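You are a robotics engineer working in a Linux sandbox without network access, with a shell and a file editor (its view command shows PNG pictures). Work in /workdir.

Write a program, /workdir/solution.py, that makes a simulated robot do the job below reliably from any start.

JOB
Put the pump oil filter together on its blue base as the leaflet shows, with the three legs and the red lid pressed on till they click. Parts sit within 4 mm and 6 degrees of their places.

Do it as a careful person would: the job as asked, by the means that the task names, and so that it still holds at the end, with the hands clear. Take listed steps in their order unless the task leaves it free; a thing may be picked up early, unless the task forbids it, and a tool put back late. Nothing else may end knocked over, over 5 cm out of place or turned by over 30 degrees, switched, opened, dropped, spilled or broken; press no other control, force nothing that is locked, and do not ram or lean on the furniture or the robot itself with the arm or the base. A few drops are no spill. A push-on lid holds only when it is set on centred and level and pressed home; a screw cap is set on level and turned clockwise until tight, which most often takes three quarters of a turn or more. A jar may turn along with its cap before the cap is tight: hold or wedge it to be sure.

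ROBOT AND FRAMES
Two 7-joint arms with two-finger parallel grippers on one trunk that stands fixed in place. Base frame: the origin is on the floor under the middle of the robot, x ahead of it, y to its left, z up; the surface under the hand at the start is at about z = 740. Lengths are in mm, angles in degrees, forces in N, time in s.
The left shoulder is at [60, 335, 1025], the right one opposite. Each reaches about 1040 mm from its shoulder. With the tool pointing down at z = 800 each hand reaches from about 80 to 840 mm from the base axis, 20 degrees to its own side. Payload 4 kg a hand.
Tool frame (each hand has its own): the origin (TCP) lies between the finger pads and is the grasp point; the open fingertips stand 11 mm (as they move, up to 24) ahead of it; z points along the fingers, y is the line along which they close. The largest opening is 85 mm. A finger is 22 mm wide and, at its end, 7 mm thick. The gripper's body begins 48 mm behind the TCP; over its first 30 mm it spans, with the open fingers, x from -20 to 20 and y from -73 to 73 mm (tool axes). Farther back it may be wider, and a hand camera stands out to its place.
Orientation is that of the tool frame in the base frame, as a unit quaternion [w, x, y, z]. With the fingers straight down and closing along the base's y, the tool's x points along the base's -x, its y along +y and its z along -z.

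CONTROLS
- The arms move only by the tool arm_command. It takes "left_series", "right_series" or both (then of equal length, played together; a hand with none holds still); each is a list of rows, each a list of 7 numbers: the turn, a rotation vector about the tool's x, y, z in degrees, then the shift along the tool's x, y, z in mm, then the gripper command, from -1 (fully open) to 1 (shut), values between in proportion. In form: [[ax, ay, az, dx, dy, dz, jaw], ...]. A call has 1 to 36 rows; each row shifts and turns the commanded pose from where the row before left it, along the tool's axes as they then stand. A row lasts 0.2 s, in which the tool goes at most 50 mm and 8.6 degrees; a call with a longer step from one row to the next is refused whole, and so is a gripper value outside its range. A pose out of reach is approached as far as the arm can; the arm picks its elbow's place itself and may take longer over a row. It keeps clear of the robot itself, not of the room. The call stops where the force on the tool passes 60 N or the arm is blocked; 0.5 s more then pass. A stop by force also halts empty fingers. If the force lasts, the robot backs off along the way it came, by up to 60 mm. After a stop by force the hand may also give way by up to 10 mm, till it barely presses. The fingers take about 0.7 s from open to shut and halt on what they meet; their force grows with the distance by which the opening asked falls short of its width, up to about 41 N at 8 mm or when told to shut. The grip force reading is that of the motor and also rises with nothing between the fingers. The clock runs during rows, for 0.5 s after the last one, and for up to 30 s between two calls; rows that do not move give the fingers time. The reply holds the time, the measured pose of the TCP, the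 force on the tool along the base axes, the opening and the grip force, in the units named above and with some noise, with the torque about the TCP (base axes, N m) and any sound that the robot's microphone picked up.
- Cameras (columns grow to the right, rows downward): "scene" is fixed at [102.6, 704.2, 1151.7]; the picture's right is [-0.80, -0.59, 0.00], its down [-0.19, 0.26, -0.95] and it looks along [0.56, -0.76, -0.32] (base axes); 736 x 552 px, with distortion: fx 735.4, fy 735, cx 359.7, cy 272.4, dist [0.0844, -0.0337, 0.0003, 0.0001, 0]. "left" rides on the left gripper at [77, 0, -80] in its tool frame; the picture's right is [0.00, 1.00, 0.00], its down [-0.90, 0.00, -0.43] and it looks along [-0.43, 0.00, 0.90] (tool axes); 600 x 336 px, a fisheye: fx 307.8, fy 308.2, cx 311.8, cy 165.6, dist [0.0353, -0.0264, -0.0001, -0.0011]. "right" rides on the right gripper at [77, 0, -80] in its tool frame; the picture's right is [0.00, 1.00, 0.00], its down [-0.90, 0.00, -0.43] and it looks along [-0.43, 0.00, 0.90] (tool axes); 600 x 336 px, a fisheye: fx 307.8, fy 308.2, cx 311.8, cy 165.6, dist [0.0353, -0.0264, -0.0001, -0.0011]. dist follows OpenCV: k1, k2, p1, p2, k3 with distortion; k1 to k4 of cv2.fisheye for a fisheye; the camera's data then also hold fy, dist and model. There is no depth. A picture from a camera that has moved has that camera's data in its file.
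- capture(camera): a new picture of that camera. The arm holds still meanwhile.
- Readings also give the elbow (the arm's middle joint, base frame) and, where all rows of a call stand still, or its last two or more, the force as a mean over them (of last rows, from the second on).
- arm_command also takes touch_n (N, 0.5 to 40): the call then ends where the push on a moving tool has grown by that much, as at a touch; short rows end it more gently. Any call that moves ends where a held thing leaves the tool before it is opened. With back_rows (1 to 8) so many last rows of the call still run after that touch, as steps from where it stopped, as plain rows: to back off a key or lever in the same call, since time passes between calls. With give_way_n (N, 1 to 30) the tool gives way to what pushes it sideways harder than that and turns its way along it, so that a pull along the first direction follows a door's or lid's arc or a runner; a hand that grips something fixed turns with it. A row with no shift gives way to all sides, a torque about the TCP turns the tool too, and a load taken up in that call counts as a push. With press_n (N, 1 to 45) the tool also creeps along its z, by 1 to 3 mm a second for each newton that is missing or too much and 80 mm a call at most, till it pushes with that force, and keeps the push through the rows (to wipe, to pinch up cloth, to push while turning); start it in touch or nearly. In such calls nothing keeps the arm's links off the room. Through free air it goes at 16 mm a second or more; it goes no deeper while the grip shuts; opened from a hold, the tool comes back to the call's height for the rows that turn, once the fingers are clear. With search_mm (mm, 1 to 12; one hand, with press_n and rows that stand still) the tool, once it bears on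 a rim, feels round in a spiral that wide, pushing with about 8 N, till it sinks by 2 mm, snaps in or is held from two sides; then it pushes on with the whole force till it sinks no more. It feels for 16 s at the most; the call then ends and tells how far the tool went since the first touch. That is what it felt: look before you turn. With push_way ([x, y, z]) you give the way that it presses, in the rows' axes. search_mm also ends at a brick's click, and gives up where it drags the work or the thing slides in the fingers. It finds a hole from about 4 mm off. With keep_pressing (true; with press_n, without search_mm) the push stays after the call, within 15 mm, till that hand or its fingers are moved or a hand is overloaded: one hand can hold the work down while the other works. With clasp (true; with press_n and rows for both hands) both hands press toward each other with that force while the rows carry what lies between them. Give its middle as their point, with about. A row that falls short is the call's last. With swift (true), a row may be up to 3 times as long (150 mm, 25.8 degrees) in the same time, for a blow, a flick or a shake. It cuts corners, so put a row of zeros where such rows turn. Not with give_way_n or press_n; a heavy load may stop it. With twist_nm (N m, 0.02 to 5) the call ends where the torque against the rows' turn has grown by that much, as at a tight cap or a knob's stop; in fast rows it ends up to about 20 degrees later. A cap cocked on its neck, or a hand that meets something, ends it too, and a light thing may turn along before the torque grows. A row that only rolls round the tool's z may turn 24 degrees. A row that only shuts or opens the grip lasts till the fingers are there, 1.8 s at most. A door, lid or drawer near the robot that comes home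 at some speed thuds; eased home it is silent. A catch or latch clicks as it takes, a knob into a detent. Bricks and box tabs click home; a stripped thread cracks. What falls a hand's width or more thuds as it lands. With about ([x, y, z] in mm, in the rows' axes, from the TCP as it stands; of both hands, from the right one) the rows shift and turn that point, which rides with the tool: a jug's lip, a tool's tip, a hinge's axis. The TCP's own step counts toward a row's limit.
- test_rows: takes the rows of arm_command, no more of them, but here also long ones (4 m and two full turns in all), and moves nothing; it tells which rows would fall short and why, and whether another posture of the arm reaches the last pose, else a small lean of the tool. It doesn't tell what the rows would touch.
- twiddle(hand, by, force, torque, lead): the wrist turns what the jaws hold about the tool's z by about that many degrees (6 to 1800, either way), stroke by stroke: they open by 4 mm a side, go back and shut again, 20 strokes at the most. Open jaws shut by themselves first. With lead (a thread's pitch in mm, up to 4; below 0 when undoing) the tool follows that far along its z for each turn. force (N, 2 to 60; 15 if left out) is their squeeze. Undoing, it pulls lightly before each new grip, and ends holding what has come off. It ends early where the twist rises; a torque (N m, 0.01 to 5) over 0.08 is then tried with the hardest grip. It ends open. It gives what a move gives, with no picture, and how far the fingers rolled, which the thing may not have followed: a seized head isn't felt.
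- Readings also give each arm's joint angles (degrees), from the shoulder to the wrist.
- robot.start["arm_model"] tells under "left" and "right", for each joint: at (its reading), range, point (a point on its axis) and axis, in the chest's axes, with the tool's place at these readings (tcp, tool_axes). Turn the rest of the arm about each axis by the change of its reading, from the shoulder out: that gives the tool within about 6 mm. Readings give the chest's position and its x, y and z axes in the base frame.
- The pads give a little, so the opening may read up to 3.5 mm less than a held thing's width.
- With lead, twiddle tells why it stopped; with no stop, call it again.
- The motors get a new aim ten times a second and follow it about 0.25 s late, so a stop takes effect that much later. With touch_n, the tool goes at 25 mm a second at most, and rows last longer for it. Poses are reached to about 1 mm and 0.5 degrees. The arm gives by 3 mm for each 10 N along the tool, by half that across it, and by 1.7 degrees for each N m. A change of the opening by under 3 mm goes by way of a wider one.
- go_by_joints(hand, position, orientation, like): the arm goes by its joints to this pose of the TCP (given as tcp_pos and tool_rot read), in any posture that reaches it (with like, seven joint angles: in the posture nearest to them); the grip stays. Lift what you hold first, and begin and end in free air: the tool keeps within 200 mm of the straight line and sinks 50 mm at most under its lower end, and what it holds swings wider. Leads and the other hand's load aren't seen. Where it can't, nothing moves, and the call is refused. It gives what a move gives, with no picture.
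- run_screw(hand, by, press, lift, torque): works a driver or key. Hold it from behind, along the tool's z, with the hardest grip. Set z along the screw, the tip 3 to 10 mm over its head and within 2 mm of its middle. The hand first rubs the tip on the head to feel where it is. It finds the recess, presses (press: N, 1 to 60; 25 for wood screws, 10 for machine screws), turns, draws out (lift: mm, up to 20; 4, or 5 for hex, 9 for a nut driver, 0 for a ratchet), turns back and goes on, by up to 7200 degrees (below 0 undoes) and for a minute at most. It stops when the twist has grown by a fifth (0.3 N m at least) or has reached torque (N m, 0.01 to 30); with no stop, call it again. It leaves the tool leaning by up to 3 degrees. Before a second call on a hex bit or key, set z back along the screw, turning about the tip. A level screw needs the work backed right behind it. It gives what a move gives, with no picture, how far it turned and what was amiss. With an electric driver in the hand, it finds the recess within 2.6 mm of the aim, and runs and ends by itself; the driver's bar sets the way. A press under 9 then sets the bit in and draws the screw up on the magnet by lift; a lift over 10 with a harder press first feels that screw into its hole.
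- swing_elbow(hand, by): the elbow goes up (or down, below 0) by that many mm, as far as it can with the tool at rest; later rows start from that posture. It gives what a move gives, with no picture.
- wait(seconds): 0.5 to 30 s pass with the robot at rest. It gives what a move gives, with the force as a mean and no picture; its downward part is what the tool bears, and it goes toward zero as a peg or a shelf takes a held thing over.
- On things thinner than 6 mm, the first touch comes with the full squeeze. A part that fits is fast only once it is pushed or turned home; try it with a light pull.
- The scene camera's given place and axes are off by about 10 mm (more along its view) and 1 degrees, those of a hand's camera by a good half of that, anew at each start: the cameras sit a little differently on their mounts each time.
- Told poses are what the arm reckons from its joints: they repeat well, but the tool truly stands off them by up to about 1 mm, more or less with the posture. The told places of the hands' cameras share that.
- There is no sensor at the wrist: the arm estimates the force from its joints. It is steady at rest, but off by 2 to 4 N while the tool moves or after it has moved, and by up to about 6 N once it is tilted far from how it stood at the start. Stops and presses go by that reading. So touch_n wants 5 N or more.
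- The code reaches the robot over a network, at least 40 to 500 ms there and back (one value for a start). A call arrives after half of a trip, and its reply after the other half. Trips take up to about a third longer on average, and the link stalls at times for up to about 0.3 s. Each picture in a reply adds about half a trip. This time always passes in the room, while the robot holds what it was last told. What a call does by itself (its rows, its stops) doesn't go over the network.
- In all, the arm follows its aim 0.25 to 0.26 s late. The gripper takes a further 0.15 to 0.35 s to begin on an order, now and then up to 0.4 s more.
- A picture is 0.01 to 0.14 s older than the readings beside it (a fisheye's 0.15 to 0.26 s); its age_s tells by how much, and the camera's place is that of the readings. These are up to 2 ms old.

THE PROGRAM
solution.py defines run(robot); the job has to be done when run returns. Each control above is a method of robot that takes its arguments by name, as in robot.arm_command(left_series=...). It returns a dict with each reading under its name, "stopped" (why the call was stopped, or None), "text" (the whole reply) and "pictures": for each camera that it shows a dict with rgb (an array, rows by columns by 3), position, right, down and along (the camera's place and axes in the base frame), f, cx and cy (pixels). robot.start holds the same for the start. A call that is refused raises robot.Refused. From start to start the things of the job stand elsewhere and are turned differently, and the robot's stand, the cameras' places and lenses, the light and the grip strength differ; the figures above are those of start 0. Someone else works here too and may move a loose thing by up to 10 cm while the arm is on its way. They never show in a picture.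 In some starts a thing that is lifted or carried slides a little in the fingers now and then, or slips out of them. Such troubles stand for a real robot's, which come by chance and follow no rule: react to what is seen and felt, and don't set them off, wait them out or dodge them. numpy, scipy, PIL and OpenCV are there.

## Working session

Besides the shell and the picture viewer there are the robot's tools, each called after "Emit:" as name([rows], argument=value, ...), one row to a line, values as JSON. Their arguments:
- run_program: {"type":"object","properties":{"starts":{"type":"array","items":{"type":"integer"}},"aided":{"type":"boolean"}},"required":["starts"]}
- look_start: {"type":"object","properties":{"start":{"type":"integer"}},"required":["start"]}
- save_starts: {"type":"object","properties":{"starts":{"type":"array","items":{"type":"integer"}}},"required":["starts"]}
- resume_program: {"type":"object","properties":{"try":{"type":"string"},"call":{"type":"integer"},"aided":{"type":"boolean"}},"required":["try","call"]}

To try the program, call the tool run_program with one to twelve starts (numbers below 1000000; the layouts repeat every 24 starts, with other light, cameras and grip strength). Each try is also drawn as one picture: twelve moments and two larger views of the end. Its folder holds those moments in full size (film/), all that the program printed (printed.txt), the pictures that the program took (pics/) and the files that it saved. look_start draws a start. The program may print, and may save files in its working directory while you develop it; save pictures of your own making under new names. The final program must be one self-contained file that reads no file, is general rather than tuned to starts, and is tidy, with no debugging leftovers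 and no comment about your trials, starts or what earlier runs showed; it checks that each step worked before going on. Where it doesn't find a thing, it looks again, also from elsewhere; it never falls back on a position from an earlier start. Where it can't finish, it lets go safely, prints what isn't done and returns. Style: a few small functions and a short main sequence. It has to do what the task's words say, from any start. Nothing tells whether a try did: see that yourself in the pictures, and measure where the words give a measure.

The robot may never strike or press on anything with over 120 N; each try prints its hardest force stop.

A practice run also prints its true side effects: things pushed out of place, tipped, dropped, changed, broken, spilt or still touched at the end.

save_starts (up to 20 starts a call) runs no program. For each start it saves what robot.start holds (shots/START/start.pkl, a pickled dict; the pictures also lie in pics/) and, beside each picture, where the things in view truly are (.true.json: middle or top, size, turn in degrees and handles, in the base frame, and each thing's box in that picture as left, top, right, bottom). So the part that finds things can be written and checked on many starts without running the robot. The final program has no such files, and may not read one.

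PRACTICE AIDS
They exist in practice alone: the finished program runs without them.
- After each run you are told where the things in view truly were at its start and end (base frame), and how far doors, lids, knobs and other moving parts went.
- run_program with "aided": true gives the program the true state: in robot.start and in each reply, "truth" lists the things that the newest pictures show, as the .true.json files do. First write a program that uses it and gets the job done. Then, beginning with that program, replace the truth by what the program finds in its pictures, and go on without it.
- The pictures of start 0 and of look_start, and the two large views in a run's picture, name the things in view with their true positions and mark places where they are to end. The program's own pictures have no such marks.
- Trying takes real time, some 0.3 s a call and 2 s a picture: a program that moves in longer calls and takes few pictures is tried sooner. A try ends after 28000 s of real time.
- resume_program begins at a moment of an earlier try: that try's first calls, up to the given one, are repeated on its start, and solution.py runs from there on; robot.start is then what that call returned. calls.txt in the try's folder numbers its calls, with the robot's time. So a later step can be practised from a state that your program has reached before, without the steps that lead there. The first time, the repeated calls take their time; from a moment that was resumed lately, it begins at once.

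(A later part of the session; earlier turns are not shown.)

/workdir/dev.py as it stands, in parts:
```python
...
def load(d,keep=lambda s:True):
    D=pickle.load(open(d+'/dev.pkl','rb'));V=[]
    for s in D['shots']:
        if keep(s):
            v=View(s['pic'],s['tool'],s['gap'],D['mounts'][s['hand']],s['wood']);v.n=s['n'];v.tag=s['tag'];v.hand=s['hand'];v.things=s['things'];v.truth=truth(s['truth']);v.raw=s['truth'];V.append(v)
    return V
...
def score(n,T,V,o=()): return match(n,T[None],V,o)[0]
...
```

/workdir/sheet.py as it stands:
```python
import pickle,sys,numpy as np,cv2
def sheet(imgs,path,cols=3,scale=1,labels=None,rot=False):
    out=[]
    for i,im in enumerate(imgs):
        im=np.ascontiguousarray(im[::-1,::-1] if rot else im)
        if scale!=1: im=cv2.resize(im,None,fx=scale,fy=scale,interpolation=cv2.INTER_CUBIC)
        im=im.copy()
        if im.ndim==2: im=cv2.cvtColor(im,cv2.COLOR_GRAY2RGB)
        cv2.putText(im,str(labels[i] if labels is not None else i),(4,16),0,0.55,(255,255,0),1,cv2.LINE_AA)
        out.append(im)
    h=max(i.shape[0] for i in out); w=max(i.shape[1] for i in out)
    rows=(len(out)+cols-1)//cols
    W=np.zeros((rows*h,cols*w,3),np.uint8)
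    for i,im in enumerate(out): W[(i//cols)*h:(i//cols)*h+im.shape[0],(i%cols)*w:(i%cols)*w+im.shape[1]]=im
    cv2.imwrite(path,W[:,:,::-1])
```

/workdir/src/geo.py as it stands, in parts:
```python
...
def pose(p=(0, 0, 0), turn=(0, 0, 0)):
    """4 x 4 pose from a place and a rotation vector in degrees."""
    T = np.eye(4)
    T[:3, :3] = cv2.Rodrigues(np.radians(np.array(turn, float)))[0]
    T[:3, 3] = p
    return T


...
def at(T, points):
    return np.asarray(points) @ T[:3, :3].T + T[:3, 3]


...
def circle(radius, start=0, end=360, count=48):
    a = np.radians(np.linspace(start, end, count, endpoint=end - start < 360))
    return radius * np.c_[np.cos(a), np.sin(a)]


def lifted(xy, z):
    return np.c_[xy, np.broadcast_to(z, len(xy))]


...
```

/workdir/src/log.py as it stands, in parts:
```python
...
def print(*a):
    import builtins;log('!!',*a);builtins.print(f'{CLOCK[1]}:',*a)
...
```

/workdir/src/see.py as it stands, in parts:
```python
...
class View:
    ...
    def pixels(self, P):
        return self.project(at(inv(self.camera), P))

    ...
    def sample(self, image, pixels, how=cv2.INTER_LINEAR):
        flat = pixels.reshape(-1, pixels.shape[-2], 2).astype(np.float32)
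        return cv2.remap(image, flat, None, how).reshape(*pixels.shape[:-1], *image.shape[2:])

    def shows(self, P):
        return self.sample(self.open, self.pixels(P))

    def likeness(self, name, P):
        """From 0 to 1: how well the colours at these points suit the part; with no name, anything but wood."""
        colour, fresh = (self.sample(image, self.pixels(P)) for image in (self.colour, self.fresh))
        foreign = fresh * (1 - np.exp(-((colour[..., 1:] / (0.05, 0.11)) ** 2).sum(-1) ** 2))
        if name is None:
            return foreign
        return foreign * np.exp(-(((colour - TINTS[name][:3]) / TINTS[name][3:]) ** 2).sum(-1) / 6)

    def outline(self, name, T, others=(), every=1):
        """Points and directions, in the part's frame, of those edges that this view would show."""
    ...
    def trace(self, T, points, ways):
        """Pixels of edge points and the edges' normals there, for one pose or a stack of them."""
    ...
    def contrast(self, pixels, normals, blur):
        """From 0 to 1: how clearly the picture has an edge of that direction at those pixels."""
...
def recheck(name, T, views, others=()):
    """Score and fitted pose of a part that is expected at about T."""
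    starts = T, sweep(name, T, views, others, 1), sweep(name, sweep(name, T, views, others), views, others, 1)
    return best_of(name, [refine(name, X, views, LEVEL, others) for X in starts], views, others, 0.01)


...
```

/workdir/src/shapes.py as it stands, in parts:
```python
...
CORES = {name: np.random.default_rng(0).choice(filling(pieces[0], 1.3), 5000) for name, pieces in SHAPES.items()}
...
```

```bash
cd /workdir && export OMP_NUM_THREADS=1 && cat > t29.py <<'EOF'
from dev import *
V=load('runs/023_start101',lambda s:s['n']<=48)
T=pose((579,-124,740));ims=[];L=[]
for v in V:
    P=at(T,CORES['cartridge'][:60])
    if v.shows(P).mean()>.5:
        col=v.sample(v.colour,v.pixels(P)[None])[0]
        top=v.sample(v.colour,v.pixels(at(T,lifted(circle(14),52)))[None])[0]
        px,nm=v.trace(T,*v.outline('cartridge',T))
        print(v.n,v.hand,v.tag[-1],f"score {score('cartridge',T,[v]):.2f} like {v.likeness('cartridge',P).mean():.2f} edge {v.contrast(px[None],nm[None],0).mean():.2f}",np.median(col,0),np.median(top,0),'wood',v.wood)
        ims.append(v.picture['rgb']);L.append(str(v.n))
print(recheck('cartridge',T,V)[0])
sheet(ims[:9],'tmp/a.png',3,labels=L[:9])
EOF
python t29.py
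```

```text
4 left look_from score 0.49 like 0.12 edge 0.83 [-0.19 -0.01  0.03] [ 0.28 -0.12 -0.23] wood [5.32 0.12 0.29]
6 left look_from score 0.52 like 0.14 edge 0.85 [-0.15 -0.02 -0.01] [ 0.27 -0.12 -0.2 ] wood [5.32 0.12 0.29]
10 left look_from score 0.63 like 0.24 edge 0.84 [ 0.2  -0.1  -0.18] [ 0.22 -0.11 -0.2 ] wood [5.32 0.12 0.29]
14 left look_from score 0.59 like 0.20 edge 0.85 [ 0.01 -0.06 -0.1 ] [ 0.22 -0.11 -0.19] wood [5.32 0.12 0.29]
16 left look_from score 0.55 like 0.14 edge 0.88 [-0.19  0.    0.04] [ 0.27 -0.12 -0.2 ] wood [5.32 0.12 0.29]
20 right look_from score 0.69 like 0.29 edge 0.85 [ 0.15 -0.1  -0.2 ] [ 0.19 -0.11 -0.24] wood [5.42 0.11 0.27]
22 right look_from score 0.72 like 0.63 edge 0.74 [ 0.05 -0.07 -0.13] [ 0.07 -0.07 -0.13] wood [5.42 0.11 0.27]
24 right look_from score 0.57 like 0.22 edge 0.76 [ 0.14 -0.1  -0.17] [ 0.17 -0.11 -0.2 ] wood [5.42 0.11 0.27]
26 right look_from score 0.55 like 0.21 edge 0.78 [ 0.17 -0.11 -0.2 ] [ 0.18 -0.11 -0.22] wood [5.42 0.11 0.27]
28 right look_from score 0.71 like 0.32 edge 0.82 [ 0.14 -0.09 -0.15] [ 0.15 -0.1  -0.16] wood [5.42 0.11 0.27]
30 right look_from score 0.57 like 0.20 edge 0.82 [-0.25 -0.02 -0.  ] [ 0.17 -0.11 -0.2 ] wood [5.42 0.11 0.27]
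32 right look_from score 0.61 like 0.23 edge 0.81 [-0.27 -0.02 -0.02] [ 0.15 -0.1  -0.17] wood [5.42 0.11 0.27]
36 left look_from score 0.54 like 0.18 edge 0.81 [-0.26 -0.    0.04] [ 0.23 -0.1  -0.18] wood [5.32 0.12 0.29]
38 left look_from score 0.51 like 0.12 edge 0.87 [-0.13 -0.02 -0.01] [ 0.27 -0.12 -0.21] wood [5.32 0.12 0.29]
44 right look_from score 0.63 like 0.24 edge 0.84 [ 0.17 -0.1  -0.22] [ 0.2  -0.11 -0.27] wood [5.42 0.11 0.27]
46 right look_from score 0.72 like 0.65 edge 0.75 [-0.01 -0.07 -0.13] [ 0.01 -0.07 -0.13] wood [5.42 0.11 0.27]
48 right look_from score 0.54 like 0.17 edge 0.79 [ 0.15 -0.1  -0.21] [ 0.19 -0.11 -0.24] wood [5.42 0.11 0.27]
0.6373144531527611
```

View /workdir/tmp/a.png

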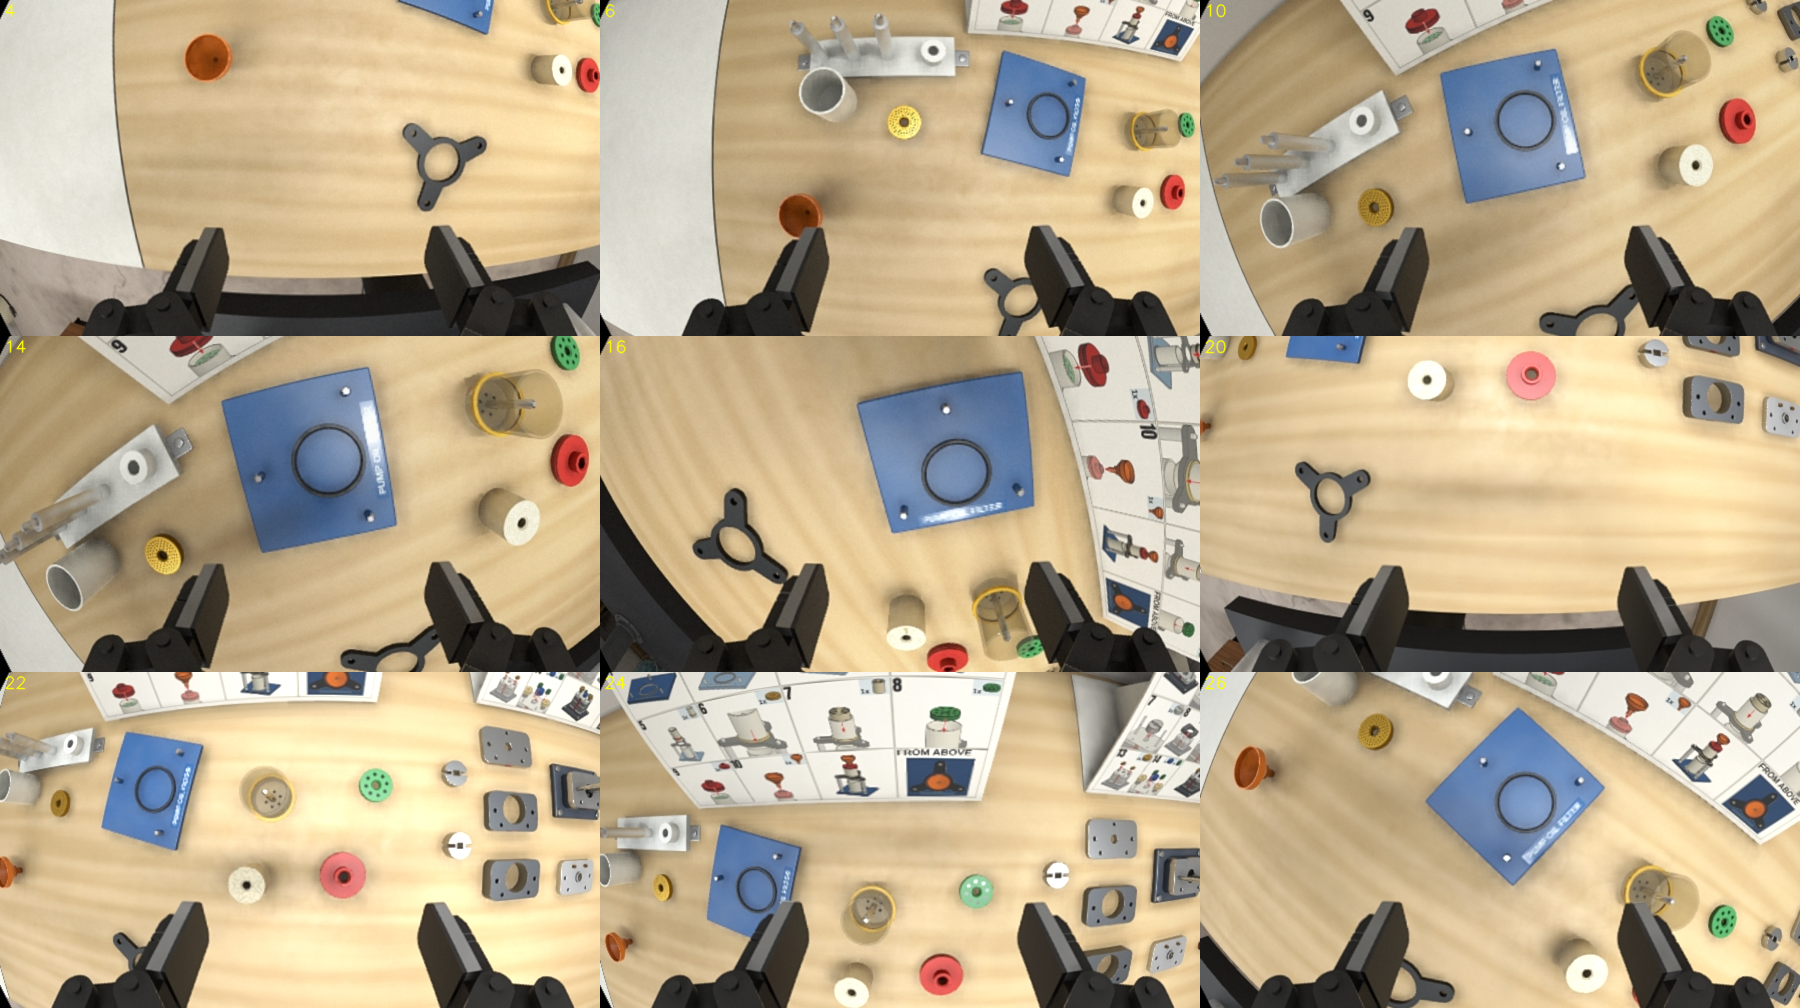

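```bash
cd /workdir && wc -l src/*.py && cat src/see.py
```

```text
   81 src/a_motion.py
  107 src/a_task.py
   22 src/drop.py
   71 src/geo.py
   67 src/log.py
  211 src/move.py
  346 src/see.py
  152 src/shapes.py
  458 src/task.py
 1515 total


# ---------------------------------------------------------------- seeing

def fingertip(gap):
    """How far the fingertips stand ahead of the TCP."""
    return np.interp(gap, (0, 28, 44, 60, 85), (24.3, 23.8, 22, 19, 11))


class View:
    """One picture of a hand's camera, in a log colour space whose origin is the table's wood."""

    def __init__(self, picture, tool, gap, mount, wood=None):
        self.picture, self.tool, self.gap, self.mount = picture, tool, gap, mount
        light = np.log(cv2.GaussianBlur(picture['rgb'].astype(np.float32), (0, 0), 0.7) + 20)
        colour = light @ np.float32([[1 / 3, 1, 0.5], [1 / 3, -1, 0.5], [1 / 3, 0, -1]])
        height, width = colour.shape[:2]
        self.wood = np.median(colour[:height * 2 // 3, width // 4:-width // 4], (0, 1)) if wood is None else wood
        self.colour = colour - self.wood
        gx, gy = (cv2.Sobel(colour, -1, *d, scale=1 / 8) for d in ((1, 0), (0, 1)))
        self.tensor = np.dstack([(a * b).sum(2) for a, b in ((gx, gx), (gx, gy), (gy, gy))])
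        self.blurred = 0, self.tensor
        self.open, self.fresh, self.before = self.unhidden(), np.ones((height, width), np.float32), None

    @property
    def camera(self):
        return self.tool @ self.mount

    def project(self, P):
        """Pixels of points that are given in the camera's frame."""
        p = self.picture
        r = np.hypot(P[..., 0], P[..., 1]) + 1e-9
        t = np.minimum(np.arctan2(r, P[..., 2]), 1.4)
        bent = t * np.polyval([*p['dist'][::-1], 1], t * t) / r
        return P[..., :2] * bent[..., None] * (p['f'], p['fy']) + (p['cx'], p['cy'])

    def pixels(self, P):
        return self.project(at(inv(self.camera), P))

    def unhidden(self):
        """Mask of the pixels that the hand's own fingers leave free."""
        mask = np.zeros(self.colour.shape[:2], np.uint8)
        mask[3:-3, 3:-3] = 1
        links = [[(x, out, back) for x in (-wide, wide) for out in outs for back in backs] for wide, outs, backs in (
            (11, (0, 7.5), (0, 38)), (8, (6, 14), (6, 44)), (14, (4, 30), (44, 56)), (19, (-1, 38), (54, 70)))]
        for side in (-1, 1):
            for link in links:
                P = np.array(link) * (1, side, -1) + (0, side * self.gap / 2, fingertip(self.gap))
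                pixels = self.project(at(inv(self.mount), (P[:, None] + P) / 2))
                cv2.fillConvexPoly(mask, cv2.convexHull(np.round(pixels.reshape(-1, 2)).astype(np.int32)), 0)
        return cv2.erode(mask, np.ones((3, 3))).astype(np.float32)

    def without(self, things):
        """This view with the things blanked out."""
        view = copy(self)
        for name, T in things:
            x, y = np.round(self.pixels(at(T, BODIES[name]))).astype(int).T
            mask, span = np.ones_like(self.open), int(1200 / norm(self.camera[:3, 3] - middle(name, T))) | 1
            mask[np.clip(y, 0, mask.shape[0] - 1), np.clip(x, 0, mask.shape[1] - 1)] = 0
            view.open = view.open * cv2.dilate(cv2.erode(mask, np.ones((span + 2,) * 2)), np.ones((span,) * 2))
        return view

    def news(self):
        """This view with only those colours and edges left that the first picture from this place didn't have."""
        view, pixels = copy(self), np.indices(self.open.shape)[::-1].transpose(1, 2, 0)
        slope = (pixels - (self.picture['cx'], self.picture['cy'])) / self.picture['f']
        angle = norm(slope, axis=2, keepdims=True)
        P = at(self.camera, 400 * np.dstack([slope * np.sinc(angle / np.pi), np.cos(angle)]))
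        old = self.sample(self.before.colour, pixels + self.before.pixels(P) - self.pixels(P))
        now = self.colour - np.median(self.colour - old, (0, 1))
        change = now - np.clip(now, cv2.erode(old, np.ones((2, 2))), cv2.dilate(old, np.ones((2, 2))))
        change = norm(cv2.GaussianBlur(change, (0, 0), 1) / np.float32([0.12, 0.03, 0.05]), axis=2)
        view.fresh = cv2.dilate(np.clip(2 * change - 1, 0, 1), np.ones((5, 5)))
        view.tensor = self.tensor * view.fresh[..., None] ** 2
        view.blurred = 0, view.tensor
        return view

    def sample(self, image, pixels, how=cv2.INTER_LINEAR):
        flat = pixels.reshape(-1, pixels.shape[-2], 2).astype(np.float32)
        return cv2.remap(image, flat, None, how).reshape(*pixels.shape[:-1], *image.shape[2:])

    def shows(self, P):
        return self.sample(self.open, self.pixels(P))

    def likeness(self, name, P):
        """From 0 to 1: how well the colours at these points suit the part; with no name, anything but wood."""
        colour, fresh = (self.sample(image, self.pixels(P)) for image in (self.colour, self.fresh))
        foreign = fresh * (1 - np.exp(-((colour[..., 1:] / (0.05, 0.11)) ** 2).sum(-1) ** 2))
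        if name is None:
            return foreign
        return foreign * np.exp(-(((colour - TINTS[name][:3]) / TINTS[name][3:]) ** 2).sum(-1) / 6)

    def outline(self, name, T, others=(), every=1):
        """Points and directions, in the part's frame, of those edges that this view would show."""
        eye = at(inv(T), self.camera[:3, 3])
        points, ways = (np.vstack(a)[::every] for a in zip(*[piece.edges(eye, T[2, :3]) for piece in SHAPES[name]]))
        sight = (eye - points) / norm(eye - points, axis=1)[:, None]
        rays = points[:, None] + np.r_[0.6, 1:30:1.5, 30:200:3][:, None] * sight[:, None]
        shown = np.ones(len(points), bool)
        for other, O in [(name, T), *others]:
            local = at(inv(O) @ T, rays[shown])
            shown[shown] = ~np.any([piece.holds(local) for piece in SHAPES[other] if not piece.clear], axis=(0, 2))
        shown[0] = True
        return points[shown], ways[shown]

    def trace(self, T, points, ways):
        """Pixels of edge points and the edges' normals there, for one pose or a stack of them."""
        C = inv(self.camera) @ T
        R = np.swapaxes(C[..., :3, :3], -1, -2)
        P = points @ R + C[..., None, :3, 3]
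        pixels = self.project(P)
        along = self.project(P + 0.1 * ways @ R) - pixels
        return pixels, along[..., ::-1] * (-1, 1) / (norm(along, axis=-1, keepdims=True) + 1e-9)

    def contrast(self, pixels, normals, blur):
        """From 0 to 1: how clearly the picture has an edge of that direction at those pixels."""
        if blur != self.blurred[0]:
            self.blurred = blur, cv2.GaussianBlur(self.tensor, (0, 0), blur) if blur else self.tensor
        a, b, c = np.moveaxis(self.sample(self.blurred[1], pixels), -1, 0)
        x, y = normals[..., 0], normals[..., 1]
        across = a * x * x + 2 * b * x * y + c * y * y
        return np.maximum(2 * across - a - c, 0) / (a + c + 0.02 ** 2)

    def nearest_edges(self, pixels, normals, reach):
        """Signed distances to the picture's edges along the normals, and weights for them."""
        s = np.arange(-2 * reach - 1, 2 * reach + 1.01, 0.5)
        profile = self.sample(self.colour, pixels[:, None] + s[:, None] * normals[:, None], cv2.INTER_CUBIC)
        slope = norm(profile[:, 2:] - profile[:, :-2], axis=2)
        before, here, after = slope[:, :-2], slope[:, 1:-1], slope[:, 2:]
        clear = here ** 2 / (here ** 2 + 0.04 ** 2) * (here >= before) * (here > after)
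        best = np.arange(len(pixels)), (clear * here ** 0.3 * np.exp(-0.5 * (s[2:-2] / reach) ** 2)).argmax(1)
        shift = s[2:-2] + 0.25 * np.clip((before - after) / (before - 2 * here + after - 1e-9), -2, 2)
        return shift[best], clear[best] * self.sample(self.open, pixels[None])[0]


LEVEL = (20, 20, 0.01, 0.01, 0.01, 20)
FREE = (20, 20, 20, 10, 10, 10)


def refine(name, T, views, slack, others=(), frame=None):
    """Fit a part's pose to the edges in the views; slack is the doubt about it along and about the frame's axes."""
    frame = pose(middle(name, T)) if frame is None else frame
    local, slack, x = inv(frame) @ T, np.array(slack, float), np.zeros(6)
    for turn, reach in enumerate((3, 2, 2, 1.5, 1, 1)):
        poses = np.array([frame @ pose(y[:3], y[3:]) @ local for y in x + np.eye(7, 6, -1) * 0.01])
        if turn % 3 == 0:
            outlines = [v.outline(name, poses[0], others) for v in views]
        H, g = np.diag(slack ** -2), -x / slack ** 2
        for view, outline in zip(views, outlines):
            pixels, normals = view.trace(poses, *outline)
            miss, weight = view.nearest_edges(pixels[0], normals[0], reach)
            weight /= (1 + (miss / reach) ** 2) ** 2
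            J = ((pixels[1:] - pixels[0]) * normals[0]).sum(2) / 0.01
            H, g = H + J * weight @ J.T, g + J @ (weight * miss)
        x = x + np.linalg.solve(H, g)
    return frame @ pose(x[:3], x[3:]) @ local


def match(name, poses, views, others=(), coarse=0):
    """For poses near each other: how far the views bear out the part's outline and colour, give or take coarse mm."""
    T = poses[len(poses) // 2]
    core = np.einsum('nij,kj->nki', poses[:, :3, :3], swatch(name, T)) + poses[:, None, :3, 3]
    edges, colours = [], []
    for view in views:
        pixels, normals = view.trace(poses, *view.outline(name, T, others, 3 if coarse else 1))
        blur = round(coarse * view.picture['f'] / norm(view.camera[:3, 3] - middle(name, T)))
        edges.append((view.contrast(pixels, normals, blur), view.sample(view.open, pixels)))
        colours.append((view.likeness(name, core), view.shows(core)))
    edge, colour = ((unseen + sum((a * b).sum(1) for a, b in c)) / (5 + sum(b.sum(1) for a, b in c))
                    for c, unseen in ((edges, 0), (colours, 2)))
    lone_band = name == 'leg' and abs(T[2, 2]) < 0.5
    return edge * np.clip(0.4 + 1.5 * colour, 0, 1) * (edge if lone_band else 1 / FAINT.get(name, 1))


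CELL = 2
GRID = np.mgrid[180:960:CELL, -560:560:CELL].transpose(1, 2, 0).astype(float)


def cells(P):
    index = np.round((P[..., :2] - GRID[0, 0]) / CELL).astype(int)
    return tuple(np.clip(index[..., k], 0, GRID.shape[k] - 1) for k in (0, 1))


def guesses(name, rest, views, clutter, count=6):
    """Rough poses like rest, where the part's footprint covers most of its colour and little of it lies around."""
    grid, tilt = GRID[::2, ::2], round(tilt_of(rest))
    P = np.dstack([grid, np.full(grid.shape[:2], at(rest, swatch(name, rest))[:, 2].mean())])
    seen = [v.shows(P) for v in views]
    like = sum(v.likeness(name, P) * s for v, s in zip(views, seen)) / (sum(seen) + 0.3)
    turns = [spin(a) @ rest for a in range(0, 1 if name in ROUND and tilt % 180 == 0 else 360, 6)]
    fits = []
    for T in turns:
        footprint = np.zeros((81, 81))
        footprint[tuple(np.round(at(T, CORES[name])[:, :2] / (2 * CELL) + 40).astype(int).T)] = 1
        tight, wide = (cv2.GaussianBlur(footprint / footprint.sum(), (0, 0), blur) for blur in (0.7, 4))
        fits.append(cv2.filter2D(like, -1, tight - wide, borderType=cv2.BORDER_CONSTANT))
    peaks = np.where(fits == ndimage.maximum_filter(fits, 7, mode='wrap'), fits, 0) * (clutter[::2, ::2] == 0)
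    best = np.unravel_index(np.argsort(-peaks.ravel())[:count], peaks.shape)
    return [pose((*grid[i, j], 0)) @ turns[k] for k, i, j in zip(*best)]


def sweep(name, T, views, others=(), step=3):
    """The best pose on a grid of level shifts."""
    shifts = np.arange(-4, 5) * step
    poses = np.array([pose((x, y, 0)) @ T for x in shifts for y in shifts])
    return poses[match(name, poses, views, others, coarse=0.6 * step).argmax()]


def best_of(name, poses, views, others=(), handicap=0):
    """Score and pose of the best fit; all but the first have to win by the handicap."""
    scores = np.array([match(name, T[None], views, others)[0] for T in poses])
    best = np.argmax(scores + handicap * (np.arange(len(poses)) == 0))
    return scores[best], poses[best]


def recheck(name, T, views, others=()):
    """Score and fitted pose of a part that is expected at about T."""
    starts = T, sweep(name, T, views, others, 1), sweep(name, sweep(name, T, views, others), views, others, 1)
    return best_of(name, [refine(name, X, views, LEVEL, others) for X in starts], views, others, 0.01)


def grope(name, T, views, others):
    """The best fit near T at any height and slant."""
    scatter = np.random.default_rng(0).normal(size=(601, 6)) * (6, 6, 6, 10, 10, 10)
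    scatter[300] = 0
    for spread in (1, 0.7, 0.4):
        centre = pose(middle(name, T))
        tries = np.array([centre @ pose(x[:3], x[3:]) @ inv(centre) @ T for x in spread * scatter])
        tries[:, 2, 3] = np.maximum(tries[:, 2, 3], TABLE - (tries[:, 2, :3] @ BODIES[name][::9].T).min(1))
        best = np.argsort(-match(name, tries, views, others, coarse=2.5 * spread))[:3]
        fits = [refine(name, X, views, FREE, others) for X in tries[best]]
        T = best_of(name, [T, *[X for X in fits if has_room(name, X, others)]], views, others)[1]
    return T


def settle(name, T, views, others=()):
    """Score and fitted pose of a part near T: as it rests on the table, unless it clearly lies on another one."""
    fit, T = recheck(name, T, views, others)
    if 0.25 < fit < 0.7 and (name not in ROUND or tilt_of(T) % 170 > 10):
        centre = pose(middle(name, T))
        turned = [recheck(name, centre @ spin(a) @ inv(centre) @ T, views, others)[1] for a in (-15, 15)]
        fit, T = best_of(name, [T, *turned], views, others)
    footprint = cKDTree(at(T, BODIES[name][::9])[:, :2])
    gaps = [footprint.query(at(O, BODIES[other][::9])[:, :2], distance_upper_bound=5)[0].min() for other, O in others]
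    if min(gaps, default=5) >= 5:
        return fit, T
    fits = [T, recheck(name, up(10) @ T, views, others)[1]]
    fit, T = best_of(name, fits, views, others, 0.03)
    return best_of(name, [T, grope(name, T, views, others)], views, others, 0.05) if 0.3 < fit < 0.8 else (fit, T)


def likeliest(fits):
    """The best of some scores and poses; a part on its head shows fewer edges, so it has to win clearly."""
    return max(fits, key=lambda f: f[0] - 0.12 * (tilt_of(f[1]) > 150), default=(0, None))


def fit_leg(T, views, relief):
    """Score and pose of a fallen leg near T, either way round, where its colour best stands out from the ground."""
    z, out, side = (a.ravel() for a in np.meshgrid(np.arange(-60, 61, 3), (-3, -1.5, 1.5, 3), (-1, 1)))
    radius = np.where(z < 45, 8, 4)
    flanks, underside = np.c_[0 * z, (radius + out) * side, z], np.c_[radius, 0 * z, z]

    def placed(start, across, along, swing, slope):
        X = start @ pose((along, across, 0), (0, 0, swing)) @ tip_over(slope)
        return up(relief.overlap(X[None], underside)[0, 0]) @ X

    def misfit(x, start):
        X = placed(start, *x)
        spill = np.mean([view.likeness('leg', at(X, flanks)) * np.sign(out) for view in views])
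        return 2 * spill + 0.005 * (X[2, 3] - TABLE - 8)

    fits = []
    for way in (T[:3, 2], -T[:3, 2]):
        start = pose(at(T, (0, 0, 61)), (0, 0, np.degrees(np.arctan2(way[1], way[0]))))
        bounds = (-8, 8), (-28, 28), (-8, 8), np.degrees(np.arccos(way[2])) + np.array([-14, 14])
        best = differential_evolution(misfit, bounds, (start,), maxiter=35, popsize=12, tol=0, seed=0, polish=False)
        fits.append((-best.fun, placed(start, *best.x) @ up(-61)))
    return max(fits, key=lambda f: f[0])


def detect(name, views, others=(), clutter=np.zeros(GRID.shape[:2])):
    """Score and pose of the best fit of a part anywhere on the table."""
    found, rests = [], [resting(name, tilt) for tilt in TILTS.get(name, (0,))]
    for rest in [up(11) @ rests[0]] * (name == 'leg') + rests:
        rough = []
        for T in guesses(name, rest, views, clutter):
            near = [v for v in views if v.shows(at(T, CORES[name][:60])).mean() > 0.3]
            if near and not claimed(name, T, others):
                T = refine(name, sweep(name, T, near), near, LEVEL)
                rough.append((best_of(name, [T], near)[0], T, near))
        for _, T, near in sorted(rough, key=lambda r: -r[0])[:2]:
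            found.append(settle(name, T, near, [(n, O) for n, O in others if norm(O[:2, 3] - T[:2, 3]) < 160]))
        if likeliest(found)[0] > 0.75 and name != 'leg':
            break
    return likeliest([(fit, T) for fit, T in found if has_room(name, T, others, 0.3) and not claimed(name, T, others)])


def in_fingers(name, T, view):
    """Score and fitted pose of a held part that was last known at T; it may have slid or swung since."""
    grip, loose = view.tool @ up(fingertip(view.gap) - 10), 1 if name in ROUND else 4
    moves = np.array([(drop, swing) for drop in range(-10, 40) for swing in np.linspace(-5, 5, 11) * loose ** 0.7])
    poses = np.array([up(-drop) @ grip @ tip_over(swing) @ inv(grip) @ T for drop, swing in moves])
    odds = match(name, poses, [view], coarse=0.6) - 0.01 * abs(moves[:, 1]) / loose
    fits = [refine(name, X, [view], np.array((0.2, 0.1, along, 0.05, 0.1, 0.1)) * loose, frame=grip)
            for X, along in ((T, 0.2), (poses[odds.argmax()], 1))]
    return best_of(name, fits, [view], handicap=0.03)


def claimed(name, T, others):
    """Whether a like part is already known to be there."""
    return any(other == name and norm((middle(name, O) - middle(name, T))[:2]) < 12 for other, O in others)


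def sight_base(view):
    """Score and pose of the base as one view has it, whose camera may be well off its told place."""
    fit, T = detect('base', [view])
    if fit < 0.3:
        return 0, T
    fits = [pose(k * (middle('base', T) - view.camera[:3, 3])) @ T for k in (-0.06, -0.03, 0, 0.03, 0.06)]
    for _ in range(2):
        fits = [refine('base', sweep('base', X, [view], step=1), [view], FREE) for X in fits]
    return best_of('base', fits, [view])


def fit_mount(views):
    """Adjust the camera's place on the hand till the views agree on the base; tells whether they do."""
    mount, start, body = views[0].mount, views[0].mount.copy(), BODIES['base'][::150]
    sightings = [(view, at(T, body), T) for view in views for fit, T in [sight_base(view)] if fit > 0.7]
    sightings = [(v, v.pixels(P), v.shows(P)[:, None], T) for v, P, T in sightings if v.shows(P).mean() > 0.6]
    if len(sightings) < 4:
        return False

    def misfit(x):
        mount[:] = start @ pose(x[:3], x[3:6])
        P = at(pose((*x[6:8], TABLE), (0, 0, x[8])), body)
        return np.concatenate([((view.pixels(P) - seen) * shown).ravel() for view, seen, shown, _ in sightings])

    base = sightings[-1][-1]
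    guess = np.r_[np.zeros(6), base[:2, 3], turn_of(base)[2]]
    x = least_squares(lambda x: np.r_[misfit(x), x[:6] / (6, 6, 6, 0.6, 0.6, 0.6)], guess, loss='soft_l1').x
    agreed = np.sqrt(np.mean(misfit(x) ** 2)) < 1
    if not agreed:
        mount[:] = start
    for view in views:
        view.open = view.unhidden()
    return agreed
```

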